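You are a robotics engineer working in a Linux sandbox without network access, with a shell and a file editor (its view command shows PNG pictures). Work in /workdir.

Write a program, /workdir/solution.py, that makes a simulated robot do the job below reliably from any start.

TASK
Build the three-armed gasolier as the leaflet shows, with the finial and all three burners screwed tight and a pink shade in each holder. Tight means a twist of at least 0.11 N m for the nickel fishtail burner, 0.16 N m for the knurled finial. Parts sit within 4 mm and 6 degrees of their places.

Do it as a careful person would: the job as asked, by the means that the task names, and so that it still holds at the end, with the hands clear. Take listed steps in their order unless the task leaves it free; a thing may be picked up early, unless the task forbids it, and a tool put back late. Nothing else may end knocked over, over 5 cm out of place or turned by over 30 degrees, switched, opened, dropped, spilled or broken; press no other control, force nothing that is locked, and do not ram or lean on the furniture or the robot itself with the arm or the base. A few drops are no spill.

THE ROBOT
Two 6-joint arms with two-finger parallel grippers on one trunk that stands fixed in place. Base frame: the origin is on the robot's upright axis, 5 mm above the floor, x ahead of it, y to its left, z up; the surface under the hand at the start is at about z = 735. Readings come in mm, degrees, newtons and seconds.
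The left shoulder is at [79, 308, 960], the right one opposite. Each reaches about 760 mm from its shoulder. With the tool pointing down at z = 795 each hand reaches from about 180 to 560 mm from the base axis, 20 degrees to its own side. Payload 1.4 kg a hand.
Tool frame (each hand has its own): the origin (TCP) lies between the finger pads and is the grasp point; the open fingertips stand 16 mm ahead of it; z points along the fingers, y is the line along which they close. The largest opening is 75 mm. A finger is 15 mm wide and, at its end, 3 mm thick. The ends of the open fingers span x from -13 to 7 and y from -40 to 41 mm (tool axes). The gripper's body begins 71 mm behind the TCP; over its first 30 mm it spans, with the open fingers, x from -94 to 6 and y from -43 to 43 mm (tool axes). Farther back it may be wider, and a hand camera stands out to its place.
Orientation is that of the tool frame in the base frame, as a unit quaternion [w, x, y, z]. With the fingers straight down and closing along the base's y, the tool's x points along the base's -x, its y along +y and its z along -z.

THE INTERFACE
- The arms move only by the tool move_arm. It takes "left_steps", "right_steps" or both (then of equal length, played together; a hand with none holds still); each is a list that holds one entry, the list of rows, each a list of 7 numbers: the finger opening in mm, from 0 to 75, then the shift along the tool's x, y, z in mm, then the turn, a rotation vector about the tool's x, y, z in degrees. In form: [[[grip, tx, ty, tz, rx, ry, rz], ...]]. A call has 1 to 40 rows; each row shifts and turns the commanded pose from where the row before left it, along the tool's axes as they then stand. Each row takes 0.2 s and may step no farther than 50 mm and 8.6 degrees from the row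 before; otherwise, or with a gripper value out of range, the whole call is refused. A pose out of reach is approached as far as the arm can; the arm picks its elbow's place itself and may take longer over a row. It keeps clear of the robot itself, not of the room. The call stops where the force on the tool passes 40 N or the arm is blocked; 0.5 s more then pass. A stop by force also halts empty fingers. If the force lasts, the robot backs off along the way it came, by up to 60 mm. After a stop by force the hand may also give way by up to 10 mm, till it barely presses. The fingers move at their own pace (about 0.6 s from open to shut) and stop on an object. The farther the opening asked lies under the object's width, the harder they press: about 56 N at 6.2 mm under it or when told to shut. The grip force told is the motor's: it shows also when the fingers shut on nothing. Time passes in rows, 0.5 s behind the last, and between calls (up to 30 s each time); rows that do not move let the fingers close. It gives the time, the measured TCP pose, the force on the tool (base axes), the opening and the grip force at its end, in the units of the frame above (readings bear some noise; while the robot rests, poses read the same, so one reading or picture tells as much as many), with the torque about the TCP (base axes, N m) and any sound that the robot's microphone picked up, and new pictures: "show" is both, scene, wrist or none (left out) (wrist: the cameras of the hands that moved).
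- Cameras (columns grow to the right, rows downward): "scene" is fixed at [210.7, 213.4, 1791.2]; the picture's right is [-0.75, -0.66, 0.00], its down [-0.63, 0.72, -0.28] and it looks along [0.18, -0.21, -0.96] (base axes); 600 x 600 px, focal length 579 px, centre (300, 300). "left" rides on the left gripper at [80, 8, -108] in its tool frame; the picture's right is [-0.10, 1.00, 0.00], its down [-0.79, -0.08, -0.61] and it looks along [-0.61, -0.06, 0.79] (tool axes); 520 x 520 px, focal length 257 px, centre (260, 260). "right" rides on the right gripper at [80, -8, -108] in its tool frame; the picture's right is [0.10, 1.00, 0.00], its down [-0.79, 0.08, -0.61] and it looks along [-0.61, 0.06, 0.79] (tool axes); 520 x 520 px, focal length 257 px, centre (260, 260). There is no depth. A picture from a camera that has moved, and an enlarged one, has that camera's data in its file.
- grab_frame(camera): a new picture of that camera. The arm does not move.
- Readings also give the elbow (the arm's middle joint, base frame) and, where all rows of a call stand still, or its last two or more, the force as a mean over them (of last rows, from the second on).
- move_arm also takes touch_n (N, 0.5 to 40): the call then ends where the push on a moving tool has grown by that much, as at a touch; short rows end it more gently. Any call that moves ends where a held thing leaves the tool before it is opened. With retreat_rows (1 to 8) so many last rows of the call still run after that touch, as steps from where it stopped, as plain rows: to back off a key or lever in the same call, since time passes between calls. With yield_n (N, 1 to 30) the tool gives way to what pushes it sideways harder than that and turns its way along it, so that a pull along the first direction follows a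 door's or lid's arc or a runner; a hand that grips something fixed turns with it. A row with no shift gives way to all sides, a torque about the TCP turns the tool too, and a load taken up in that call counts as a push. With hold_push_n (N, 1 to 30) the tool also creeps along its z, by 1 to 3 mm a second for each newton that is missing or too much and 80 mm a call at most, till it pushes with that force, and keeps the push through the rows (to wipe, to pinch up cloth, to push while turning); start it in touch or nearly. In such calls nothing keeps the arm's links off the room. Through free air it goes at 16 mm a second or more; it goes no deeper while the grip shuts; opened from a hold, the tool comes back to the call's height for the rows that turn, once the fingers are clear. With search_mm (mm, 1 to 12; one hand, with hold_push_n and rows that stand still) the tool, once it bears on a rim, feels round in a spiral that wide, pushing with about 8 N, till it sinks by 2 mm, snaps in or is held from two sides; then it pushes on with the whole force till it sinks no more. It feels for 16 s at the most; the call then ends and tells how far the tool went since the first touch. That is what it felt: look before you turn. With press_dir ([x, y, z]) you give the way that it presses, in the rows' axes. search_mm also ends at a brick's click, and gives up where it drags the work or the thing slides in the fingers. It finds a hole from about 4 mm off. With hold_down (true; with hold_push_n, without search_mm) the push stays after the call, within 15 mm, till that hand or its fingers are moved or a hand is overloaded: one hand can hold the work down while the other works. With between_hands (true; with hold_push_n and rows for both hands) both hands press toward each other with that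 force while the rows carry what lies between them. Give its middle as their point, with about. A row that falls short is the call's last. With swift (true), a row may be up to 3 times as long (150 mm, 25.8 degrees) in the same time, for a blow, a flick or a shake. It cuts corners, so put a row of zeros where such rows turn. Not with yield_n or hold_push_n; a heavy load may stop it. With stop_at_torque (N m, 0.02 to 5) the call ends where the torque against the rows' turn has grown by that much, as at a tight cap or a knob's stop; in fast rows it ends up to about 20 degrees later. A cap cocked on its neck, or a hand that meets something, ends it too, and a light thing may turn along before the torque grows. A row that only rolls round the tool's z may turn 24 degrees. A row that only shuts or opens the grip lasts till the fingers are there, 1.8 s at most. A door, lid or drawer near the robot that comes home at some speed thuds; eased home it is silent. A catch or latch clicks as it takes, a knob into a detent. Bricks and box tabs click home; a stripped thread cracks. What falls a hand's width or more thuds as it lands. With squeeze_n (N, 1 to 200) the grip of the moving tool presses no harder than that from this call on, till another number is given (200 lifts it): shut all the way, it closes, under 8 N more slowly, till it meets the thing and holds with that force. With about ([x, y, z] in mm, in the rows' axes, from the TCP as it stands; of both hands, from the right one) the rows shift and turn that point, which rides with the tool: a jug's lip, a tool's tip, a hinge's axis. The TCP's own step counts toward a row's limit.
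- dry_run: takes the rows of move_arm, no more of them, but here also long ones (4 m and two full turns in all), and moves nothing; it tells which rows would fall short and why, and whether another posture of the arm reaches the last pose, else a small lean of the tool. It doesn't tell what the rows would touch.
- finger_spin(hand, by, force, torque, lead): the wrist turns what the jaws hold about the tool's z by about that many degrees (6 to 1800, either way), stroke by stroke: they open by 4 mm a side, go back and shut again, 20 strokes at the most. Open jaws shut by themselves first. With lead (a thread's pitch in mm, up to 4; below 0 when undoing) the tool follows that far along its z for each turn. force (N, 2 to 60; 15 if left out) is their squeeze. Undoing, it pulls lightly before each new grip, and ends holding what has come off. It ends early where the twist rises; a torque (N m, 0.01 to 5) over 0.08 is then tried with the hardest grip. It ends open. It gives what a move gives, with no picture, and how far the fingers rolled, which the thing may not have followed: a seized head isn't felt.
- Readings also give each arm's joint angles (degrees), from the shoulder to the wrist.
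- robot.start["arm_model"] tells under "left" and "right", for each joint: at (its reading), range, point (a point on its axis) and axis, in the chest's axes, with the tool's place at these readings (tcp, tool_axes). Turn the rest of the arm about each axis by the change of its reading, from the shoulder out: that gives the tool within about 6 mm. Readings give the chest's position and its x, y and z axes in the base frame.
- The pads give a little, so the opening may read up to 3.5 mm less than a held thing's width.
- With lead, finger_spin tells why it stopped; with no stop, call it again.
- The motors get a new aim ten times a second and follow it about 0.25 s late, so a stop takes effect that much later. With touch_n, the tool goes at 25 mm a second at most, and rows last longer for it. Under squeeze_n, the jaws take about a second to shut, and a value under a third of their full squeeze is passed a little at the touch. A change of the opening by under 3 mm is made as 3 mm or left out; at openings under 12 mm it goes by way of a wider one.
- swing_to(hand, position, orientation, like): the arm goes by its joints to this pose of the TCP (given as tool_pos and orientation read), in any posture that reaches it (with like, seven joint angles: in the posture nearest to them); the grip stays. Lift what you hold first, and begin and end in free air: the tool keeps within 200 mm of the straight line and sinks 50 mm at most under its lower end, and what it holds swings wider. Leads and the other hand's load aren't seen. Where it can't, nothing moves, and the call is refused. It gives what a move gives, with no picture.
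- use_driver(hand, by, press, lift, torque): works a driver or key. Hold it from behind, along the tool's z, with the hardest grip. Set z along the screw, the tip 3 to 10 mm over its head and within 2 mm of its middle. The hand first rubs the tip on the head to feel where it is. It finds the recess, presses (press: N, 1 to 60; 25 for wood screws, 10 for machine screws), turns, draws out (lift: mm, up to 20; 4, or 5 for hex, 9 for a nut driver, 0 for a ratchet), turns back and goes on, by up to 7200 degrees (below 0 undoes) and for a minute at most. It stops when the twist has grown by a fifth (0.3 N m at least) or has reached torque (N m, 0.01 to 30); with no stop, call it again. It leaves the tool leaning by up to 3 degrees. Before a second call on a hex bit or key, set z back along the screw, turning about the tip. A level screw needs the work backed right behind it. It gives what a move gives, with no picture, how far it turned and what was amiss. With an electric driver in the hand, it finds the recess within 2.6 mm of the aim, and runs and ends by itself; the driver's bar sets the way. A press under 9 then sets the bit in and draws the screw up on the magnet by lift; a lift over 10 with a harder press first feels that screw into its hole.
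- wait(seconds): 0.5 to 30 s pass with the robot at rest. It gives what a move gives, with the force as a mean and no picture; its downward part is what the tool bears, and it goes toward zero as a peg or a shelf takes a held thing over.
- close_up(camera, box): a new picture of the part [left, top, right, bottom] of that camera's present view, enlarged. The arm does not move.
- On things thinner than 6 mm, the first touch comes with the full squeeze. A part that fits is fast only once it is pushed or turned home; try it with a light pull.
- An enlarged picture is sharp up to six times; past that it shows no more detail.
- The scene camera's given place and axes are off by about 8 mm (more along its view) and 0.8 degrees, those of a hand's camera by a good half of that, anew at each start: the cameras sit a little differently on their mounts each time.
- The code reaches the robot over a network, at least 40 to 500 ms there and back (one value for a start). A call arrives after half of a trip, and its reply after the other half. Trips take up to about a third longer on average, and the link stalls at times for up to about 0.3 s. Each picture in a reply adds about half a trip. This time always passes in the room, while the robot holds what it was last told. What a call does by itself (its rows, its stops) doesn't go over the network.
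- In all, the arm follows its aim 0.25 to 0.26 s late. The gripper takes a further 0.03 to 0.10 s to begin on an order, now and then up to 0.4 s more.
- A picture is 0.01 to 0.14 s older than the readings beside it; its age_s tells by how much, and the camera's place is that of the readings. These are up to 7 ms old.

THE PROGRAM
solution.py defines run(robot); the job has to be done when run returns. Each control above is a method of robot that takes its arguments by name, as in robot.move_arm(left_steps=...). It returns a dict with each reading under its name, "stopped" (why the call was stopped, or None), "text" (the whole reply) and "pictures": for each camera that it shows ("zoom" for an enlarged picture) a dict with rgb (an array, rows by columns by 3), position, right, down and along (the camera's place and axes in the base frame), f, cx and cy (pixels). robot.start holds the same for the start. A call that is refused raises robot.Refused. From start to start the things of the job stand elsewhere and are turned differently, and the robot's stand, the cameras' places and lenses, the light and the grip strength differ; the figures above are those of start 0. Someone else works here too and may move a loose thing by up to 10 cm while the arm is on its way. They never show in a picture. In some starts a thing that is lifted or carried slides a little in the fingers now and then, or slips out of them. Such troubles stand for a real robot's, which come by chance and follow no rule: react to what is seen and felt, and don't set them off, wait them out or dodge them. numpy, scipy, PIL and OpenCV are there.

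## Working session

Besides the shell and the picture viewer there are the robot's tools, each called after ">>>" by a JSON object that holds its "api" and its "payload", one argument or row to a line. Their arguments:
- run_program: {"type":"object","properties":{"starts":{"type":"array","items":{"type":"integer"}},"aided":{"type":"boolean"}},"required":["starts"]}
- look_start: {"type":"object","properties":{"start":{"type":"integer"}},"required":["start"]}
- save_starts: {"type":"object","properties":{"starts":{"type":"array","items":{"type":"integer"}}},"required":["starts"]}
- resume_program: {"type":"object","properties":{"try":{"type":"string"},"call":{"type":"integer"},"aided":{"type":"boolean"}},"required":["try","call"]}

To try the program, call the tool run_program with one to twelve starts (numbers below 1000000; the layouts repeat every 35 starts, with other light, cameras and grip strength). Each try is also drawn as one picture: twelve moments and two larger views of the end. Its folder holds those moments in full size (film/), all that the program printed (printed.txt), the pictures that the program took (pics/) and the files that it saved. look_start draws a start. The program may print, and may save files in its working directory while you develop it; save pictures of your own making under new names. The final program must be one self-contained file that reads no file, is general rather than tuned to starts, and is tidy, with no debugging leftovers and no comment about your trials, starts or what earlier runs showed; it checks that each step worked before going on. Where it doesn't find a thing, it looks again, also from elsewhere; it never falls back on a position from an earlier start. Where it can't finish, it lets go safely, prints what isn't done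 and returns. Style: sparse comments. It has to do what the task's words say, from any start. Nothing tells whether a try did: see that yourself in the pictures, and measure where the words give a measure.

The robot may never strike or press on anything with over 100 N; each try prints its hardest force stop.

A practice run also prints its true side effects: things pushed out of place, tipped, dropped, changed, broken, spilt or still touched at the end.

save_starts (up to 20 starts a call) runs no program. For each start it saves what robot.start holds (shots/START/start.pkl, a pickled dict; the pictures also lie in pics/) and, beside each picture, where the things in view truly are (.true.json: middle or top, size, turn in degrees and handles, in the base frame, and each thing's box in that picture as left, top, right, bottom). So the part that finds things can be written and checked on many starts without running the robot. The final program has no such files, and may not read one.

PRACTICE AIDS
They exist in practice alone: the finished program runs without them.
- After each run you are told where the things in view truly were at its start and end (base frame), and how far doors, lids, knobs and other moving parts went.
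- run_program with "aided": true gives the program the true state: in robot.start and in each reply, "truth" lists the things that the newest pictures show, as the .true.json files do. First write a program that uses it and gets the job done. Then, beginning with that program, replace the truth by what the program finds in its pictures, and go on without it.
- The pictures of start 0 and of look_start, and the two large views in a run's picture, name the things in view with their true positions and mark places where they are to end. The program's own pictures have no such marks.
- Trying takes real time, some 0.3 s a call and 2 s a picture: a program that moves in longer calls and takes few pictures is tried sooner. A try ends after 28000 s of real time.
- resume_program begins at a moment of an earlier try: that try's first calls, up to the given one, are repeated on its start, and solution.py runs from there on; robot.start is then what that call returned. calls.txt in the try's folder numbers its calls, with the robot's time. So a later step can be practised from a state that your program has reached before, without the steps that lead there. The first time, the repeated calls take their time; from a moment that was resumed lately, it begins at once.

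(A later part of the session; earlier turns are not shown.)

```bash
cd /workdir && cat src/task.py
```

```text
# ---- The job.

class Job(Fitter):
    def __init__(self, robot):
        super().__init__(robot)
        self.seats, self.shunned, self.site, self.ready = [], [], None, False

    def ghosts(self, seats):
        """The parts of these seats, as they will stand."""
        shift = self.site @ inv(self.world.one('stand').T)
        return [Thing(seat.kind, shift @ seat.T) for seat in seats] + [Thing('stand', self.site)]

    def reserved(self):
        """Points that mark the room for the gasolier, and the stand's way to it."""
        ring, site = spins(15)[:, :3, 0], self.site[:3, 3]
        way = np.linspace(self.world.one('stand').T[:3, 3], site, 12)
        points = [apply(t.T, t.shape.skin(20)) for t in self.ghosts(self.seats)] + [site + r * ring for r in (40, 112)]
        return np.vstack(points + [point + 78 * ring for point in way])

    def seat_for(self, part):
        return next((s for s in self.seats if s.kind == part.kind and not s.part), None)

    def plan(self, part, seat=None, keep_off=()):
        """The next move of a part toward a seat; without one, to a free spot."""
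        seat, aside = seat or self.seat_for(part), not seat
        return seat and next_step(self.world, part, seat, np.vstack([self.reserved(), *keep_off]), self.shunned, aside)

    def tries(self, part):
        return sum(tried is part for _, tried, _ in self.shunned)

    def in_the_way(self, part):
        """Whether a part lies on the stand's way, or would be hard to take once the gasolier has grown."""
        world, stand = self.world, self.world.one('stand')
        apart = cdist(apply(part.T, part.shape.skin(10))[:, :2], np.linspace(stand.place, self.site[:3, 3], 20)[:, :2])
        if apart.min() < 88 and miss(stand, self.site)[[0, 2]].max() > 10:
            return True
        if part.kind == 'arm' or apart[:, -1].min() > 320:
            return False
        later = copy(world)
        last = max(i for i, seat in enumerate(self.seats) if seat.kind == part.kind)
        later.things = world.all(*FIXTURES) + [part] + self.ghosts(self.seats[:last])
        seat = Seat(part.kind, None, self.ghosts(self.seats)[last].T, self.seats[last].depth)
        return apart[:, -1].min() < 122 or not next_step(later, part, seat, self.reserved(), [])

    def unblock(self, part):
        """Moves the neighbour that most hinders the taking of a part. Tells whether there was one."""
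        def ways(without):
            return sum(np.isfinite(choice.cost) for hand in self.hands
                       for choice in choices(self.world, hand, part.kind, part.T, ignore=without))

        near = {t for t in self.world.loose() if t is not part and np.linalg.norm(t.place - part.place) < 220}
        all_together = ways(near) - ways([])
        gains = {t: ways([t]) - ways(near - {t}) + all_together for t in near}
        for other in sorted(near, key=gains.get, reverse=True):
            step = gains[other] > 0 and self.plan(other, None, [part.place + 120 * spins(15)[:, :3, 0], [part.place, other.place]])
            if step:
                self.move(other, step)
                return True
        return False

    def fetch(self, part):
        """Brings a part from where it is hard to take to an easier place. Tells whether a way was found."""
        ways = [grasps(part.kind), presses(part)][::-1 if self.tries(part) % 3 == 2 else 1]
        for hand, grasp, choice in filter(None, (awkward_grasp(self.world, part, among) for among in ways)):
            self.shunned.append((None, part, None))
            if grasp.width:
                self.pick(part, hand, grasp, choice)
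                self.put_aside(hand, part)
            else:
                self.drag(part, hand, choice)
            return True
        return False

    def advance(self, part, seat=None):
        """Moves a part toward a seat, or aside, or else makes room round it. Tells whether any of these could be done."""
        step, tries = self.plan(part, seat), self.tries(part)
        if (not step or tries > 2) and self.unblock(part) or (not step or tries % 5 == 4) and self.fetch(part):
            return True
        if step:
            self.move(part, step, seat)
        return bool(step)

    def prepare(self):
        """Stands the stand within easy reach, with room round it."""
        world, stand = self.world, self.world.one('stand')
        if self.site is None:
            self.site = stand.T if any(seat.part for seat in self.seats) else stand_site(world, self.seats)
        for part in sorted(world.loose(), key=lambda part: -part.place[2]):
            if self.seat_for(part) and self.tries(part) < 5 and self.in_the_way(part) and self.advance(part):
                return
        if miss(stand, self.site)[[0, 2]].max() > 14 and self.tries(stand) < 3:
            self.shunned.append((None, stand, None))
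            self.move_stand(stand.nearest(self.site))
        self.site, self.ready = stand.T, True

    def move(self, part, step, seat=None):
        hand = step.hand
        self.shunned.append((hand, part, step.grasp))
        self.pick(part, hand, step.grasp, choices(self.world, hand, part.kind, part.T, [step.grasp])[0])
        if not step.last:
            return self.set_down(hand, part, step.goal)
        width = self.insert(hand, part, seat)
        self.let_go(hand, part, width, seat.parent)
        self.mount(seat, part)
        self.rise(hand)
        seat.done = self.verify(seat) and seat.kind not in SCREWED

    def mount(self, seat, part):
        """Notes which part is on a seat, or that none is. Further seats ride on it."""
        for other in self.seats:
            if other.parent is (seat.part or seat):
                other.parent = part or seat
        seat.part, seat.done = part, False

    def tighten(self, seat):
        hand, grasp, T = screw_grasp(self.world, seat)
        self.reach_for(hand, seat.part, T, grasp.width + 12)
        try:
            self.run_down(hand, seat, grasp)
            self.screw_tight(hand, seat, grasp)
        finally:
            self.world.jolt(2)
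        self.rise(hand)
        seat.done = self.verify(seat)

    def verify(self, seat):
        """Looks whether a seat's part sits as it should. One that does not counts as loose again."""
        part, before = seat.part, self.world.looks
        self.inspect([part, seat.parent], around=part.place)
        for hand in sorted(self.hands, key=lambda h: np.linalg.norm(h.place - part.place)):
            if part.seen <= before or (abs(miss(part, seat.T)) > (2, 8 if seat.kind in SCREWED else 2, 4)).any():
                with suppress(Trouble):
                    self.face(hand, part.place, 220)
                    self.inspect([part, seat.parent], around=part.place)
        across, above, turned = miss(part, seat.T)
        log('SEATED', part.kind, miss(part, seat.T), part.seen > before, truth_of(part.kind, part.place))
        there = part.seen > min(before, part.missed) and across < 3
        if there and abs(above) < 3 and turned < 5.5:
            return True
        if not (there and turned < 10 and part.kind in SCREWED) and not any(s.part for s in self.seats if s.parent is part):
            self.mount(seat, None)
            self.lose(part)
        return False

    def lose(self, part):
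        """Lets a part count as loose, and doubtful till it is seen again."""
        self.world.attach(part, None)
        self.world.loosen(part, (2, 2, 2, 5, 5, 5))
        self.world.fallen += (part.kind,)
        part.belief, part.searches, part.best_scale, part.match = 0.9, 0, 0.0, 0.0

    def work_on(self, seat):
        """Does the next thing that brings a seat nearer to being done."""
        world = self.world
        stand = world.one('stand')
        known = seat.part or any(part.belief >= 1.3 for part in world.loose(seat.kind))
        if not known or stand.missed > stand.seen or seat.tries % 6 == 0:
            self.take_stock()
        if self.ready and miss(stand, self.site)[0] > 20:
            self.site, self.ready = None, False
        if not self.ready:
            seat.tries -= 0.75
            return self.prepare()
        if seat.part:
            if seat.kind not in SCREWED or seat.part.seen < world.looks - 3 or miss(seat.part, seat.T)[0] > 2:
                seat.done = self.verify(seat) and seat.kind not in SCREWED
            return seat.part and seat.kind in SCREWED and self.tighten(seat)
        parts = sorted(world.loose(seat.kind), key=lambda part: np.linalg.norm(part.place - seat.place)
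                       - 200 * part.belief + 300 * (self.tries(part) // 4))
        if not any(self.advance(part, seat) for part in parts):
            raise Trouble('no %s can be %s' % (seat.kind, 'reached' if parts else 'found'))

    def put_aside(self, hand, part):
        up = part.T[2, :3] if part.kind == 'arm' else levelled(part.T)[2, :3]
        turns = sorted(rest_turns(part.kind), key=lambda R: np.linalg.norm(R[2] - up) - 0.9 * R[2, 2])
        for R in turns + [tool_rotation(0) @ part.local[:3, :3]]:
            for spot in free_spots(self.world, part, self.reserved()):
                goals = [resting(part.kind, turn[:3, :3] @ R, spot) for turn in spins(45)]
                costs = [self.room_for(hand, part, goal).cost for goal in goals]
                if np.isfinite(min(costs)):
                    return self.set_down(hand, part, goals[np.argmin(costs)])
        raise Trouble('no place to put the %s down' % part.kind)

    def free_hand(self, hand):
        """Leaves what a hand still holds on the table, and takes the hand clear."""
        world, part = self.world, self.world.held(hand)
        if part:
            self.set_grip(hand, 0)
            if part.kind != 'stand' and hand.width > 2:
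                self.rise(hand, 30)
                self.inspect([part])
                return self.put_aside(hand, part)
            self.lose(part)
            world.hints.append((part.kind, np.r_[part.place[:2], world.level + 15]))
        if hand.grip == 0:
            self.set_grip(hand, hand.width + 12)
        if clearance(world, hand, hand.T[None], hand.width)[0] < 12:
            self.rise(hand)
        if part:
            self.look(hand.name)

    def recover(self):
        for hand in self.hands:
            for _ in range(4):
                with suppress(Trouble):
                    self.free_hand(hand)
                    break

    def review(self):
        for hand in self.hands:
            self.park(hand)
        for seat in self.seats:
            if seat.kind in ('finial', 'shade'):
                seat.done = self.verify(seat)

    def build(self):
        self.wake()
        for hand in self.hands:
            self.aim_afresh(hand)
        self.take_stock()
        if not self.world.one('stand'):
            raise Trouble('the stand is not to be seen')
        self.seats = seats_of(self.world.one('stand'))
        while not all(seat.done for seat in self.seats):
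            seat = next(seat for seat in self.seats if not seat.done)
            seat.tries += 1
            if seat.tries > 14:
                raise Trouble('the %s could not be fitted' % seat.kind)
            save(self, 's%d.pkl' % _D['n'])
            try:
                self.work_on(seat)
                self.shunned *= not seat.done
                if all(seat.done for seat in self.seats):
                    self.review()
            except Trouble as trouble:
                print('Trying again: %s.' % trouble)
                self.recover()


def run(robot):
    job = Job(robot)
    try:
        job.build()
        print('The gasolier is built.')
    except Trouble as trouble:
        print('Giving up: %s. Not done: %s.' % (trouble, ', '.join(s.kind for s in job.seats if not s.done) or 'everything'))
        for hand in job.hands if job.seats else ():
            with suppress(Trouble):
                job.free_hand(hand)
                job.park(hand)
```

```bash
cd /workdir && cat src/motion.py
```

```text
# ---- Moving. The soft joints stick; shaking the aim to and fro lets them slide to where they are meant to be.

SHAKE = np.array([0.7, 1.7, -1.5, 1.0, 1.0, 1.2])
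JOINT_SAG = np.array([0, -0.04, -0.23, 0.09, 0, 0])
JOINT_GIVE = np.degrees(1e-3 / np.array([80, 80, 80, 10, 10, 10]))  # degrees to the N mm


class Trouble(Exception):
    """A step did not go as planned."""


class Slip(Trouble):
    """The fingers have lost their hold."""


class Blocked(Trouble):
    """There is no clear way; nothing has moved."""


def clearance(world, hand, T, width, load=None, ignore=(), extra=(), alone=False):
    """The room that is left round an arm, and round what it holds, at each of some tool poses."""
    centres, radii = hand.gripper(width)
    tips = np.flatnonzero(centres[:, 2] > 0)
    if load:
        skin = apply(load.local, load.shape.skin(load.shape.radius / 3))
        centres, radii = np.vstack([centres, skin]), np.r_[radii, np.ones(len(skin))]
    links, sizes = hand.balls(hand.solve(T)[0])
    X, r = np.concatenate([apply(T, centres), links[:, 4:]], 1).astype('f4'), np.r_[radii, sizes[4:]]
    gap = np.minimum(X[..., 2] - world.ground(X, 3) - r, 40)
    if alone:
        gap[:, tips] *= 6  # fingertips may come close to the table
    wide = np.flatnonzero(radii > 12)
    gap[:, wide] = np.minimum(gap[:, wide], np.linalg.norm(X[:, wide, None] - links[:, None, :5], axis=3).min(2)
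                              - radii[wide] - sizes[0])
    solids = [(t.shape, t.T) for t in world.things + list(extra)
              if t is not load and t not in ignore and t.kind not in BOARDS]
    solids += [(RACK_SOCKETS, world.one('rack').T)] + [(s, np.eye(4)) for s in TRUNK]
    low, high, room = X.min((0, 1)), X.max((0, 1)), world.room
    for shape, at in solids + [(s, room) for s in FURNITURE]:
        middle = apply(at, shape.middle)
        if np.linalg.norm(middle - np.clip(middle, low, high)) < shape.radius + 80:
            x = (X - at[:3, 3].astype('f4')) @ at[:3, :3].astype('f4')
            out = np.abs(x - shape.middle.astype('f4')) - (shape.high - shape.middle).astype('f4')
            near = np.maximum(np.maximum(out[..., 0], out[..., 1]), out[..., 2]) < gap + r
            if near.any():
                gap[near] = np.minimum(gap[near], shape.distance(x[near]) - r[np.nonzero(near)[1]])
    if alone:
        return gap.min(1)
    other = world.other(hand)
    (a, ra), (b, rb) = other.gripper(other.width), other.balls()
    a, ra = np.vstack([apply(other.T, a[::3]), b]), np.r_[ra[::3] + 15, rb]
    apart = cdist(X[:, ::2].reshape(-1, 3), a) - ra
    return np.minimum(gap.min(1), (apart.min(1).reshape(len(X), -1) - r[::2] - 10).min(1))


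def fill_in(joints, step):
    legs = [np.linspace(a, b, int(np.abs((b - a) * (1, 1, 1, 0.6, 0.5, 0.35)).max() / step) + 2)[1:]
            for a, b in zip(joints, joints[1:])]
    return np.vstack([joints[0]] + legs)


def find_path(world, hand, goal, width):
    """Joint angles on a clear way to a tool pose. What the hand holds stays low and over the table."""
    load, rng = world.held(hand), np.random.default_rng(world.looks)
    start, end, ends = hand.joints, hand.solve(goal)[0], np.array([hand.T, goal])
    tight = np.maximum(clearance(world, hand, ends, width, load), (-np.inf, -1)) - 2

    def lifted(T, z):
        for inward in range(0, 200, 20):
            q, margin = hand.solve(pose(None, inward * unit((hand.parent.place - T[:3, 3]) * (1, 1, 0)))
                                   @ raised(T, max(0, z - T[2, 3])))
            if margin > 1 or q[2] > 70:
                break
        return np.clip(q, Q_LOW + hand.offset + 1, Q_HIGH + hand.offset - 1)

    def ways():
        yield [start, end]
        for z in ends[:, 2, 3].min() + np.array([25, 50, 75, 100, 130, 160, 200, 250]):
            yield [start, lifted(ends[0], z), lifted(goal, z), end]
        for n in range(200):
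            a, b = (lifted(pose(None, rng.normal(size=3) * (n % 2) * 40) @ T, T[2, 3] + rng.uniform(0, 60 + n)) for T in ends)
            via = (a + b) / 2 + rng.normal(size=6) * (1, 1, 1, 1, 1, 2) * (4 + n / 10)
            yield [start, a, np.clip(via, Q_LOW + 8, Q_HIGH - 8), b, end]

    best = -np.inf, None
    for n, way in enumerate(ways()):
        T = hand.poses(fill_in(way, 1.5))
        near = np.linalg.norm(T[:, None, :3, 3] - ends[:, :3, 3], axis=2)
        gap, x = clearance(world, hand, T, width, load), apply(inv(world.room), T[:, :3, 3])[:, 0]
        spare = (gap - np.minimum((tight + 0.15 * near).min(1), 22)).min()
        if load:
            spare = min(spare, (x.min() + 8 - min(x[0], x[-1], TABLE_EDGE + 60)) / 4)
        if spare > best[0] and (gap > np.minimum((tight + 0.1 * np.maximum(near - 40, 0)).min(1), 7)).all():
            best = spare, way
        if best[0] > -max(n - 6, 0) ** 0.6:
            break
    if best[1] is None:
        raise Blocked('no clear way for the %s hand' % hand.name)
    return best[1]


class Rig:
    """The robot, and what it knows."""

    def __init__(self, robot):
        self.robot, self.world, self.reply = robot, World(), robot.start
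        self.world.read(robot.start)
        self.hands = list(self.world.hands.values())
        for hand in self.hands:
            hand.aim, hand.grip, hand.sag, hand.parked = self.reading(hand), 75.0, JOINT_SAG, False

    def reading(self, hand):
        w, x, y, z = self.reply[hand.name + '_orientation']
        return pose(Rotation.from_quat([x, y, z, w]).as_matrix(), self.reply[hand.name + '_tool_pos'])

    def call(self, control, **arguments):
        try:
            self.reply = getattr(self.robot, control)(**arguments)
        except self.robot.Refused as refusal:
            raise Trouble(str(refusal))
        self.world.read(self.reply)
        return self.reply['stopped']

    def aim_afresh(self, hand):
        """Rows count from the commanded pose, which is unknown after a stop; this sets it to where the hand is."""
        hand.aim, hand.weight, hand.sag = self.reading(hand), 0.0, JOINT_SAG
        with suppress(Trouble):
            self.call('swing_to', hand=hand.name, **{name: list(self.reply[hand.name + key]) for name, key in (
                ('position', '_tool_pos'), ('orientation', '_orientation'), ('like', '_joint angles'))})

    def play(self, hand, joints, weight=None, **options):
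        """Sends the arm through these true joint angles, one row each."""
        joints = [q - hand.error(q - hand.offset) for q in joints]
        weights = np.interp(range(len(joints)), (-1, min(4, len(joints) - 1)), (hand.weight, hand.weight if weight is None else weight))
        give = np.outer(weights, np.cross(hand.axes, hand.local[:3, 3] - hand.points)[:, 2] * JOINT_GIVE)
        rows, hand.weight = [], weights[-1]
        for T in arm_frames(hand.name, np.clip(joints + hand.sag + give, Q_LOW, Q_HIGH))[2]:
            whole = step_to(np.zeros(3), inv(hand.aim) @ T)
            for left in range(1 + int(max(np.linalg.norm(whole[:3]) / 49, np.linalg.norm(whole[3:]) / 8.5)), 0, -1):
                step = step_to(np.zeros(3), inv(hand.aim) @ T) / left
                rows.append([hand.grip, *step[:3].round(1).tolist(), *step[3:].round(2).tolist()])
                hand.aim = hand.aim @ pose(rot(rows[-1][4:]), rows[-1][1:4])
        hand.parked = False
        for first in range(0, len(rows), 40):
            stopped = self.call('move_arm', **{hand.name + '_steps': [rows[first:first + 40]]}, **options)
            held_back = 'out of reach' in self.reply['text']
            if stopped or held_back:
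                break
        short = joints[-1] - hand.q
        failed = stopped or np.abs(short).max() > (3 if held_back else 8)
        if failed or held_back:
            log('HELD BACK', short, [l for l in self.reply['text'].split('\n') if 'out of reach' in l])
            self.aim_afresh(hand)
        if failed:
            raise (Slip if 'left the tool' in str(stopped) else Trouble)(stopped or 'the %s arm fell short' % hand.name)
        return short * (not held_back)

    def set_grip(self, hand, width, **options):
        hand.grip = float(np.clip(width, 0, 75))
        if self.call('move_arm', **{hand.name + '_steps': [[[hand.grip] + [0] * 6]]}, **options):
            self.aim_afresh(hand)

    def travel(self, hand, goal, width=None):
        world, opening = self.world, hand.width
        if width is not None and (width < opening or clearance(world, hand, hand.T[None], width)[0] > 3):
            hand.grip = opening = float(width)
        joints = fill_in(find_path(world, hand, goal, opening), 0.25)
        T = hand.poses(joints)
        turns = np.linalg.norm(rotvec(T[:-1, :3, :3].transpose(0, 2, 1) @ T[1:, :3, :3]), axis=1)
        rows = np.maximum(np.linalg.norm(np.diff(T[:, :3, 3], axis=0), axis=1) / 36, turns / 7.5)
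        from_ends = np.minimum(np.cumsum(rows), np.cumsum(rows[::-1])[::-1])
        time = np.cumsum(rows * np.maximum(1, 2.5 - from_ends))
        self.play(hand, joints[1 + np.searchsorted(time, np.linspace(0, time[-1], int(time[-1]) + 2)[1:])])
        if width not in (None, hand.grip):
            self.set_grip(hand, width)

    def glide(self, hand, goal, shake=0.8, free=True, speed=6.0, rows=10, weight=None):
        """Goes straight to a tool pose and settles there. Free means that nothing is touched."""
        start = hand.T
        step = step_to(np.zeros(3), inv(start) @ goal)
        n = int(max(np.linalg.norm(step[:3]), 2 * np.linalg.norm(step[3:])) / speed) + 1
        shares = np.minimum(np.arange(1, n + rows + 2) / n, 1)
        joints, margin = hand.solve(np.array([start @ about(np.zeros(3), s * step) for s in shares]))
        if margin[-1] < -3:
            raise Trouble('out of reach')
        size = np.r_[np.full(n, shake), np.linspace(shake, min(shake, 0.3), rows), 0]
        short = self.play(hand, joints + np.outer(size * (-1.0) ** np.arange(len(size)), SHAKE), weight)
        if free and shake > 0.6:
            hand.sag = hand.sag + short - 0.7 * np.clip(short, -0.3, 0.3)
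            if np.abs(hand.sag - JOINT_SAG).max() > 0.9:
                log('SAG', hand.name, 10 * hand.sag)
                self.aim_afresh(hand)

    def settle(self, hand, goal):
        for near_enough in (0.6, 0.7, 0.8, 1, 1):
            self.glide(hand, goal, rows=12)
            log('off', (hand.T - goal)[:3, 3], 10 * (hand.solve(goal)[0] - hand.joints), 10 * hand.lash, 10 * hand.sag)
            if np.linalg.norm((hand.T - goal)[:2, 3]) < near_enough:
                break

    def look(self, camera, centre=None, size=None, box=None):
        """Studies a new picture: the whole view, or enlarged to show so many mm round a point."""
        world = self.world
        if centre is not None:
            whole, X = self.lenses[camera], apply(inv(world.cameras[camera].T), centre)
            if not whole.shows(X):
                return None
            side = int(np.clip(size * whole.f / X[2], whole.size / 6, whole.size))
            corner = np.clip(whole.pixels(X) - side / 2, 0, whole.size - side).astype(int)
            box = [*corner.tolist(), *(corner + side).tolist()] if side < 0.9 * whole.size else None
        reply = self.robot.close_up(camera=camera, box=box) if box else self.robot.grab_frame(camera=camera)
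        view = world.view(camera, *reply['pictures'].values())
        view.study()
        return view

    @cached_property
    def lenses(self):
        return {name: Picture(p['rgb'], p['f'], (p['cx'], p['cy'])) for name, p in self.robot.start['pictures'].items()}

    def inspect(self, things, cameras=('scene',) + HANDS, around=None):
        """Looks closely at some things with each camera that has a fair sight of them."""
        world = self.world
        for name in sorted(cameras, key=lambda name: np.linalg.norm(world.cameras[name].place - things[0].place)):
            points = np.vstack([apply(t.T, t.shape.skin(t.shape.radius / 4)) for t in things])
            points = points if around is None else points[np.linalg.norm(points - around, axis=1) < 95]
            view = View(world, world.cameras[name], self.lenses[name])
            if view.unhidden(points, [t for t in world.things if t not in things]).mean() > 0.35:
                middle = (points.min(0) + points.max(0)) / 2
                across = (points - middle) @ turning(UP, unit(middle - view.camera.place))[:, :2]
                self.look(name, middle, max(2.2 * np.linalg.norm(across, axis=1).max() + 30, 130))

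    def face(self, hand, point, distance, cost=None, height=110):
        """Takes a hand to where its camera sees a point from about that distance."""
        world, rng, n = self.world, np.random.default_rng(self.world.looks), 4000
        outward = point - hand.parent.place
        heading = np.degrees(np.arctan2(outward[1], outward[0]))
        R = (rot(np.outer(heading + rng.uniform(-30, 30, n), UP)) @ rot(np.outer(rng.uniform(-60, 20, n), (0, 1, 0)))
             @ rot(np.outer(rng.uniform(-130, 130, n), UP)) @ rot(np.outer(rng.uniform(-35, 35, n), (0, 1, 0)))
             @ tool_rotation(0))
        mount, far = world.cameras[hand.name].local, distance * rng.uniform(0.85, 1.5, n)
        rays = unit(np.column_stack([rng.uniform(-0.6, 0.6, n), rng.uniform(-0.75, -0.35, n), np.ones(n)]))
        T = np.tile(np.eye(4), (n, 1, 1))
        T[:, :3, :3], T[:, :3, 3] = R, point - (R @ apply(mount, rays * far[:, None])[..., None])[..., 0]
        (q, margin), eyes = hand.solve(T), (T @ mount)[:, :3, 3]
        costs = (np.linalg.norm((q - hand.joints) * (1, 1, 1, 0.5, 0.5, 0.4), axis=1) / 150 + far / distance
                 + (cost(T) if cost else unit(point - eyes)[:, 2]))
        order = [i for i in np.argsort(costs) if margin[i] > 5 and T[i, 2, 3] > world.level + height][:150]
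        things = [t for t in world.things if t.shape.distance(apply(inv(t.T), point)) > 15]
        order = np.array(order)[clearance(world, hand, T[order], 75) > 30] if order else ()
        for i in islice((i for i in order if world.in_sight(eyes[i], point[None], things, [world.other(hand)])[0]), 3):
            with suppress(Blocked):
                return self.travel(hand, T[i], 75)
        raise Blocked('no place to look from')

    def scan(self, camera, points):
        """Looks over those of these points on the table that a camera can see. Gives the others."""
        world = self.world
        view = View(world, world.cameras[camera], self.lenses[camera])
        left = view.unhidden(points, world.all('leaflet', 'stand', 'shade')) & (unit(points - view.camera.place)[:, 2] < (-0.2 if camera == 'scene' else -0.45))
        hidden = points[~left]
        while left.any():
            apart = cdist(*[unit(points[left] - view.camera.place)] * 2)
            together = apart * np.linalg.norm(points[left] - view.camera.place, axis=1)[:, None] < 160
            best = np.argmax(together.sum(1) * together[:, apart.sum(1).argmax()])
            self.look(camera, points[left][best], 400)
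            left[left] = ~together[best]
        return hidden

    def take_stock(self):
        """Looks over the table, and from nearer where that is not enough, till every part is known."""
        world = self.world
        grid = np.stack(np.meshgrid(np.arange(TABLE_EDGE + 15, 330, 40), np.arange(-560, 560, 40), 20), -1).reshape(-1, 3)
        grid = apply(world.room, grid)
        grid, world.hints, visited = grid[world.at_work(grid)], world.hints[-3:], [np.zeros(3)]
        self.scan('scene', grid)
        unseen = self.scan('right', self.scan('left', grid))
        for _ in range(16):
            for thing in world.loose() + world.all('stand'):
                if thing in world.things and thing.belief < 1.3:
                    self.inspect([thing])
            if not any(map(world.lacking, COUNT)):
                return
            unseen = unseen if len(unseen) else grid
            leads = [t.place for t in world.loose() if t.belief < 1.3 and world.lacking(t.kind)]
            leads += [point for kind, point in world.hints if world.lacking(kind)]
            leads = np.array([point for point in leads if cdist([point], visited).min() > 40])
            places = leads if len(leads) else unseen
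            visited.append(places[(cdist(places, places) < 110).sum(1).argmax()])
            unseen = unseen[np.linalg.norm(unseen - visited[-1], axis=1) > 45]
            hand = min(self.hands, key=lambda h: np.linalg.norm(h.parent.place - visited[-1]))
            with suppress(Trouble):
                self.make_way(hand)
                self.face(hand, visited[-1], 270, height=170)
                self.look(hand.name, visited[-1], 300)
                unseen = self.scan(hand.name, unseen)

    def wake(self):
        """Finds the boards, which give the frame for everything else on the table."""
        world = self.world
        views = [world.view(name, self.robot.start['pictures'][name]) for name in HANDS + ('scene',)]
        for view in views[:2]:
            view.find_fingers()
        for turn in (0, 25, -50):
            if turn:
                for hand in self.hands:
                    self.play(hand, [hand.joints + (0, 0, 0, 0, 0, turn)])
                views = [world.view(name, self.robot.grab_frame(camera=name)['pictures'][name]) for name in world.cameras]
            if world.find_boards(views):
                for view in views:
                    view.study()
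                return
        raise Trouble('the parts boards are not to be seen')

    def park(self, hand, busy=None):
        """Takes a hand to its own side, where it watches the stand, clear of the other hand's next pose."""
        world, other, stand = self.world, self.world.other(hand), self.world.one('stand')

        def outline(hand, T):
            ends = apply(T, [(0, 0, 0), (90, 0, -110), (-90, 0, -70), (-44, 0, -200)])
            return np.concatenate([ends, hand.balls(hand.solve(T)[0])[0][:, 6::2]], 1)

        def crowding(T):
            if busy is None:
                return np.zeros(len(T))
            taken = outline(other, np.array([busy, raised(busy, 70)])).reshape(-1, 3)
            return np.maximum(170 - cdist(outline(hand, T).reshape(-1, 3), taken).reshape(len(T), -1).min(1), 0)

        def cost(T):
            ends = outline(hand, T)[:, :4]
            return (np.maximum(330 - np.linalg.norm((ends - stand.place)[..., :2], axis=2).min(1), 0)
                    + np.maximum(290 - (SIDE[hand.name] * ends[..., 1]).min(1), 0)
                    + 0.3 * abs(T[:, 2, 3] - world.level - 220) + 2 * crowding(T)) / 30

        if stand and not world.held(hand) and not (hand.parked and crowding(hand.T[None])[0] < 30):
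            distance = np.linalg.norm(stand.place - (290, 430 * SIDE[hand.name], 1080))
            self.face(hand, stand.place + 50 * UP, 0.85 * distance, cost, 170)
            hand.parked = True

    def make_way(self, hand, T=None):
        try:
            self.park(self.world.other(hand), T)
        except Blocked:
            with suppress(Blocked):
                self.park(hand)
                self.park(self.world.other(hand), T)
```

```bash
cd /workdir && sed -n 1,380p src/world.py
```

```text
# ---- One Kalman filter holds the errors of the arms and cameras together with the poses of all things.

JOINT_OFFSET, JOINT_OFFSET_SD = (0, 0.35, 0.1, 0.6, 0, 0), (0.3, 0.5, 0.5, 3, 1.8, 2.4)
JOINT_FLEX = np.array([0, 0.045, 0, 0.43, 0.76, 0])  # degrees to the N m
JOINT_LASH = np.array([0.15, 0.04, 0.01, 0.015, 0.05, 0.045])
JOINT_WANDER = np.array([0.09, 0.06, 0.06, 0.12, 0.12, 0.12])
STAND_SHIFT = np.array([1, 1, 0, 0, 0, 1.5])
SLIDE = np.array([4.5, 0.8, 4.5, 3.5, 8, 3.5])
BOARDS = ('board', 'rack')
FIXTURES = BOARDS + ('leaflet',)
ROUND = ('cover', 'finial', 'holder', 'burner', 'shade')
SCREWED = ('finial', 'burner')
AREAS = {'stand': 10000, 'arm': 1300, 'holder': 1700, 'cover': 2100, 'burner': 520, 'finial': 520, 'shade': 3600}
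EVERY_WAY = [rot([0, 0, 137.5 * i]) @ rot([0, np.degrees(np.arccos(z)), 0]) for i, z in enumerate(np.linspace(1, -1, 90))]

Fit = namedtuple('Fit', 'T weight rest edges share')
NO_FIT = Fit(None, None, None, 0.0, 0.0)


def about(centre, step):
    """A shift, and a turn about centre."""
    R = rot(step[3:])
    return pose(R, centre - R @ centre + step[:3])


def step_to(centre, T):
    return np.r_[apply(T, centre) - centre, rotvec(T[:3, :3])]


def twists(points, axes):
    return np.hstack([np.radians(np.cross(points, axes)), axes]).T


class Node:
    """A frame that rides on its parent. Its errors are counted in its own axes, about its centre."""

    def __init__(self, local, parent=None, centre=(0, 0, 0)):
        self.local, self.parent, self.centre = local, parent, np.array(centre, float)

    @property
    def T(self):
        return self.parent.T @ self.local if self.parent else self.local

    @property
    def place(self):
        return apply(self.T, self.centre)

    def twists(self):
        R = self.T[:3, :3]
        return np.hstack([np.vstack([R, 0 * R]), twists(self.place, R.T)])

    def correct(self, step):
        self.local = self.local @ about(self.centre, step)


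class Thing(Node):
    belief = best_scale = match = 0.0

    def __init__(self, kind, local, parent=None):
        super().__init__(local, parent, SHAPES[kind].middle * [kind == 'arm', 0, 1])
        self.kind, self.shape = kind, SHAPES[kind]
        self.seen = self.missed = -1
        self.searches, self.settled = 0, False

    @property
    def keyed(self):
        return self.kind not in ROUND

    @property
    def held(self):
        return isinstance(self.parent, Hand)

    def sliding(self):
        J = np.linalg.solve(self.twists(), Node(self.parent.T, centre=(0, 0, 9)).twists()) * SLIDE
        return J @ J.T

    def nearest(self, T):
        """Of the poses in which this thing looks the same as at T, the one nearest to its present pose."""
        if self.kind in ROUND:
            return pose(turning(self.T[:3, 2], T[:3, 2]) @ self.T[:3, :3], T[:3, 3])
        turns = SOCKETS if self.kind == 'stand' else SOCKETS[:1]
        return max((T @ pose(S[:3, :3]) for S in turns), key=lambda A: A[:3, 0] @ self.T[:3, 0])


class Hand(Node):
    """The true tool frame, from the motors' readings and the errors of the joints."""

    def __init__(self, name):
        foot = np.array([60, 300 * SIDE[name], 960])
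        super().__init__(None, Node(about(foot, np.array([0, 0, 0, 0, -0.86, 0])), centre=foot))
        self.name, self.q, self.width, self.weight = name, None, 75.0, 0.0
        self.offset, self.wander, self.lash = np.array(JOINT_OFFSET, float), np.zeros(6), np.zeros(6)

    def error(self, q):
        points, axes, T = arm_frames(self.name, q)
        masses = [(1.2, points[1:3].mean(0), 1), (1.0, points[2:4].mean(0), 2), (0.45, points[4], 3),
                  (0.9, apply(T, [-44, 0, -90]), 5), (self.weight / 9.81, T[:3, 3], 5)]
        torque = sum(kg * 9.81e-3 * (np.cross(UP, at - points) * axes).sum(1) * (np.arange(6) <= last)
                     for kg, at, last in masses)
        return self.offset + self.wander + JOINT_FLEX * torque

    def correct(self, step):
        self.offset, self.wander = self.offset + step[:6], self.wander + step[6:]
        self.joints = self.q + self.error(self.q) + self.lash
        self.points, self.axes, self.local = arm_frames(self.name, self.joints)

    def twists(self):
        base = self.parent.T
        return np.tile(twists(apply(base, self.points), self.axes @ base[:3, :3].T), 2)

    def solve(self, T):
        return joints_for(self.name, inv(self.parent.T) @ T, self.offset)

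    def poses(self, joints):
        return self.parent.T @ arm_frames(self.name, joints)[2]

    def solids(self, T=None, width=None):
        T, width = self.T if T is None else T, self.width if width is None else width
        return [(PALMS[self.name], T)] + [(FINGERS[s], T @ pose(None, (0, s * width / 2, 0))) for s in (1, -1)]

    def balls(self, joints=None):
        centres, radii = link_balls(self.name, *((self.points, self.axes) if joints is None
                                                 else arm_frames(self.name, joints)[:2]))
        return apply(self.parent.T, centres), radii

    def gripper(self, width):
        balls = gripper_balls(self.name)
        return balls[:, :3] + np.outer(balls[:, 4], (0, width / 2, 0)), balls[:, 3]


@lru_cache(None)
def rest_turns(kind):
    """The ways in which a part can lie on a level top."""
    if kind == 'arm':
        return [rot(v) for v in ([0, 3, 0], [0, -28, 0], [80, 0, 0], [-80, 0, 0])]
    tilts = {'stand': [0], 'finial': [0, 90, 113], 'burner': [0, 88], 'shade': [0, 76, 89, 180]}.get(kind, [0, 180])
    return [rot([0, tilt, 0]) for tilt in tilts]


def off_rest(kind, T):
    """By how many degrees a part would tilt to lie on a level top."""
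    return min((np.degrees(np.arccos(R[2, 2]) - np.arccos(np.clip(T[2, 2], -1, 1))) for R in rest_turns(kind)), key=abs)


class World:
    fallen = ()

    def __init__(self):
        self.slots, self.P = {}, np.zeros((0, 0))
        self.things, self.cameras, self.hints, self.looks = [], {}, [], 0
        self.hands = {name: Hand(name) for name in HANDS}
        for hand in self.hands.values():
            self.add(hand.parent, (12, 3, 3, 0.2, 0.4, 0.2))
            self.add(hand, np.r_[JOINT_OFFSET_SD, JOINT_WANDER])
        self.table = self.add(Node(pose(None, (0, 0, 740))), (0, 0, 8, 0, 0, 0))
        self.nipple_votes = np.zeros(3)

    def add(self, node, sd):
        self.slots[node], node.prior = len(self.P) + np.arange(len(sd)), np.array(sd, float)
        self.P = block_diag(self.P, np.diag(np.square(sd)))
        if isinstance(node, Thing):
            self.things.append(node)
        return node

    def remove(self, thing):
        gone = self.slots.pop(thing)
        self.things.remove(thing)
        self.P = np.delete(np.delete(self.P, gone, 0), gone, 1)
        self.slots = {node: at - 6 * (at > gone[0]) for node, at in self.slots.items()}

    def all(self, *kinds):
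        return [t for t in self.things if t.kind in kinds]

    def one(self, kind):
        return next(iter(self.all(kind)), None)

    def besides(self, thing):
        return [t for t in self.things if t is not thing]

    def loose(self, *kinds):
        return [t for t in self.all(*(kinds or COUNT)) if t.parent is None and t.kind != 'stand']

    def lacking(self, kind):
        return sum(t.belief >= 1.3 or bool(t.parent) for t in self.all(kind)) < COUNT[kind]

    def held(self, hand):
        return next((t for t in self.things if t.parent is hand), None)

    def other(self, hand):
        return next(h for h in self.hands.values() if h is not hand)

    @property
    def level(self):
        return self.table.local[2, 3]

    @property
    def room(self):
        """The frame on the table midway between the two boards."""
        a, b = self.one('board').T, self.one('rack').T
        y = unit(np.median([a[:3, 1], b[:3, 1], unit(b[:3, 3] - a[:3, 3]), self.one('leaflet').T[:3, 1]], 0) * (1, 1, 0))
        return pose(np.column_stack([np.cross(y, UP), y, UP]), (a[:3, 3] + b[:3, 3]) / 2)

    def jacobian(self, node, against=None):
        """How the errors move a node against another one, or against the base, in the node's axes."""
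        J = np.zeros((6, len(self.P)))
        for link, sign in ((node, 1), (against, -1)):
            while link:
                if link in self.slots:
                    J[:, self.slots[link]] += sign * link.twists()
                link = link.parent
        return np.linalg.solve(node.twists(), J)

    def covariance(self, node, against=None):
        J = self.jacobian(node, against)
        return J @ self.P @ J.T

    def update(self, H, misses, noise, gate=np.inf):
        S = H @ self.P @ H.T + noise
        if misses @ np.linalg.solve(S, misses) > gate:
            return False
        gain = np.linalg.solve(S, H @ self.P).T
        self.P -= gain @ S @ gain.T
        self.P, step = (self.P + self.P.T) / 2, gain @ misses
        for node, at in self.slots.items():
            node.correct(step[at])
        return True

    def loosen(self, node, sd, frame=None):
        """The node may have moved by so much along and about its own axes, or those of another frame."""
        J = np.eye(6) if frame is None else np.linalg.solve(node.twists(), Node(frame).twists())
        self.P[np.ix_(self.slots[node], self.slots[node])] += J @ np.diag(np.square(sd)) @ J.T

    def jolt(self, size):
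        """A touch may have shifted the stand, and the arms in their sockets."""
        stand = self.one('stand')
        self.loosen(stand, size * STAND_SHIFT)
        for arm in self.all('arm'):
            if arm.parent is stand:
                self.loosen(arm, (0, 0, 0.1, 0.2, 0.3, 0.6), arm.T)

    def slide(self, part, size):
        """A held part may have slid between the fingers."""
        self.P[np.ix_(self.slots[part], self.slots[part])] += size ** 2 * part.sliding()

    def doubt(self, node, share):
        """Gives up some of what was learnt about a camera and its arm."""
        while node:
            at = self.slots[node]
            self.P[at, at] += (share * node.prior) ** 2
            node = node.parent

    def put(self, thing, parent, local, sd):
        """Forgets where a thing was."""
        at = self.slots[thing]
        self.P[at] = self.P[:, at] = 0
        self.P[at, at] = np.square(sd)
        thing.parent, thing.local, thing.settled = parent, local, False

    def attach(self, thing, parent):
        A = np.eye(len(self.P))
        A[self.slots[thing]] = self.jacobian(thing, parent)
        self.P = A @ self.P @ A.T
        thing.local, thing.parent, thing.settled = inv(parent.T) @ thing.T if parent else thing.T, parent, False

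    def read(self, reply):
        for name, hand in self.hands.items():
            q = np.delete(reply[name + '_joint angles'], 2)
            points, axes, T = arm_frames(name, q)
            J = twists(points - T[:3, 3], axes)[:3]
            q = q + J.T @ np.linalg.solve(J @ J.T + 4 * np.eye(3), reply[name + '_tool_pos'] - T[:3, 3])
            if hand.q is not None:
                hand.lash = np.clip(hand.lash - (q - hand.q), -JOINT_LASH, JOINT_LASH)
                self.stir(hand, np.abs(q - hand.q))
            hand.q, hand.width = q, reply[name + '_width']
            hand.correct(np.zeros(12))

    def stir(self, hand, moved):
        """A move leaves the joints a little differently than they read."""
        kept, at = np.exp(-moved.max() / 25 - np.clip(moved - 0.05, 0, 0.25)), self.slots[hand][6:]
        self.P[at] *= kept[:, None]
        self.P[:, at] *= kept
        self.P[at, at] += (1 - kept ** 2) * JOINT_WANDER ** 2
        hand.wander = hand.wander * kept

    def view(self, name, data):
        if name not in self.cameras:
            axes = Rotation.from_matrix(np.column_stack([data[k] for k in ('right', 'down', 'along')]))
            T, hand = pose(axes.as_matrix(), data['position']), self.hands.get(name)
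            if hand:
                T = inv(arm_frames(name, hand.q)[2]) @ T
            self.cameras[name] = self.add(Node(T, hand), (3, 3, 4.5, 0.3, 0.3, 0.3) if hand else (6, 6, 10, 0.6, 0.6, 0.6))
        self.looks += 1
        return View(self, self.cameras[name], Picture(data['rgb'], data['f'], (data['cx'] - 0.5, data['cy'] - 0.5)))

    def in_sight(self, eye, points, things, hands=None):
        """Whether nothing of these things and of the robot lies between each point and the eye."""
        length, way = np.linalg.norm(eye - points, axis=1) - 25, unit(eye - points)
        clear, solids = np.ones(len(points), bool), [(PLATE, np.eye(4))]
        solids += [(t.shape, raised(t.T, -3) if t.kind in BOARDS else t.T) for t in things]
        for hand in self.hands.values() if hands is None else hands:
            solids += hand.solids()
            centres, radii = hand.balls()
            reach = np.clip(way @ (eye - centres).T, 0, length[:, None])
            clear &= (np.linalg.norm(eye - way[:, None] * reach[..., None] - centres, axis=2) > radii).all(1)
        for shape, T in solids:
            near = clear & (np.linalg.norm(np.cross(way, apply(T, shape.middle) - eye), axis=1) < shape.radius)
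            if near.any():
                clear[near] = np.isinf(shape.hit(apply(inv(T), points[near]), way[near] @ T[:3, :3], length[near]))
        return clear

    def ground(self, points, margin=0.0):
        """The height of the table or board under each point, with the boards taken wider by margin."""
        height = np.full(points.shape[:-1], self.level)
        for board in self.all(*BOARDS):
            x = np.abs(apply(inv(board.T), points)[..., :2])
            height[(x < board.shape.high[:2] + margin).all(-1)] = self.level + BOARD_TOP
        return height

    def leans(self, kind, T):
        """Whether a part at this pose would touch some other thing."""
        corners = apply(T, SHAPES[kind].corners)
        solids = [(t.shape, t.T) for t in self.all('nipple', *COUNT) if np.linalg.norm(t.place - corners.mean(0)) > 15 or t.kind != kind]
        return any(shape.distance(apply(inv(at), corners)).min() < 5 for shape, at in solids + [(RACK_SOCKETS, self.one('rack').T)])

    def supported(self, kind, T):
        """Whether a part at this pose would neither float, nor topple, nor lie in the table."""
        corners = apply(T, SHAPES[kind].corners)
        gap, step = (corners[:, 2] - self.ground(corners)).min(), self.ground(corners, 4).max() - self.ground(corners, -4).min()
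        steady = kind == 'arm' or abs(off_rest(kind, T)) < 14 + 2 * step
        return gap > -20 and (gap < 16 and steady or self.leans(kind, T))

    def rest_on(self, thing, height, sd):
        """Its lowest point lies so high above the table."""
        T = thing.T
        low = thing.shape.corners[(thing.shape.corners @ T[2, :3]).argmin()]
        H = np.r_[T[2, :3], 0, 0, 0] @ self.jacobian(thing, self.table)
        return self.update(H[None], np.array([self.level + height - apply(T, low)[2]]), np.eye(1) * sd ** 2, 16)

    def settle(self, thing):
        """Once a part is seen to lie clear of the boards' edges, it is known to rest level."""
        C, corners = self.covariance(thing, self.table), apply(thing.T, thing.shape.corners)
        low = corners[corners[:, 2] < corners[:, 2].min() + BOARD_TOP + 2]
        height = 0.0 if thing.kind == 'stand' else self.ground(low, 4).max() - self.level
        up = thing.T[2, :3]
        way = unit(np.r_[up[:2] + 1e-9, 0])
        miss = off_rest(thing.kind, thing.T)
        axes = np.array([np.cross(way, UP), way])[:2 if abs(up[2]) > 0.9 else 1]
        if thing.kind != 'stand':
            crowded = any(t.shape.distance(apply(inv(t.T), corners[corners[:, 2] > low[:, 2].min() + 3])).min() < 2
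                          for t in self.things if t is not thing)
            if (crowded or self.ground(low, -4).min() - self.level < height or thing.kind == 'arm'
                    or np.trace(axes @ C[3:, 3:] @ axes.T) > 6 or abs(miss) > 4):
                return
        if self.update(axes @ self.jacobian(thing)[3:], np.r_[miss, 0][:len(axes)],
                       np.eye(len(axes)) * (0.1 if thing.kind == 'stand' else 0.5 if len(axes) > 1 else 1.5) ** 2, 12):
            thing.settled = self.rest_on(thing, height, 0.4)

    def at_work(self, points):
        """Whether points lie over the part of the table where the job's things can be."""
        x, y, _ = apply(inv(self.room), points).T
        return (x > TABLE_EDGE - 35) & (x < 400) & (y > -615) & (y < np.where(x < 95, 580, 430)) & (points[..., 0] < 900)

    def find_boards(self, views):
        """Matches the two parts boards, side by side, against what the views show on the table's plane."""
        grid = np.stack(np.meshgrid(np.arange(-100, 1000, 8), np.arange(-800, 900, 8), self.level + BOARD_TOP), -1)
        grid, shown = grid[:, :, 0], []
        for view in views:
            X, picture = apply(inv(view.camera.T), grid), view.picture
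            steep = np.clip(-2 * unit(grid - view.camera.place)[..., 2], 0, 1) ** 2
            shown.append(picture.read(picture.mask('board'), X) * picture.shows(X) * steep)
        shown, best = np.max(shown, 0).astype('f4'), (0.35, None)
        around = grid[:141, :137] - grid[70, 68]
        for yaw in range(-60, 61, 2):
            x = np.abs(around @ rot([0, 0, yaw]))
            pair = np.clip(np.minimum(145 - x[..., 0], 135 - np.abs(x[..., 1] - BOARDS_APART / 2)) / 16, 0, 1)
            match = cv2.filter2D(shown, -1, pair / pair.sum(), borderType=cv2.BORDER_CONSTANT)
            if match.max() > best[0]:
                best = match.max(), pose(rot([0, 0, yaw]), grid.reshape(-1, 3)[match.argmax()] - BOARD_TOP * UP)
```

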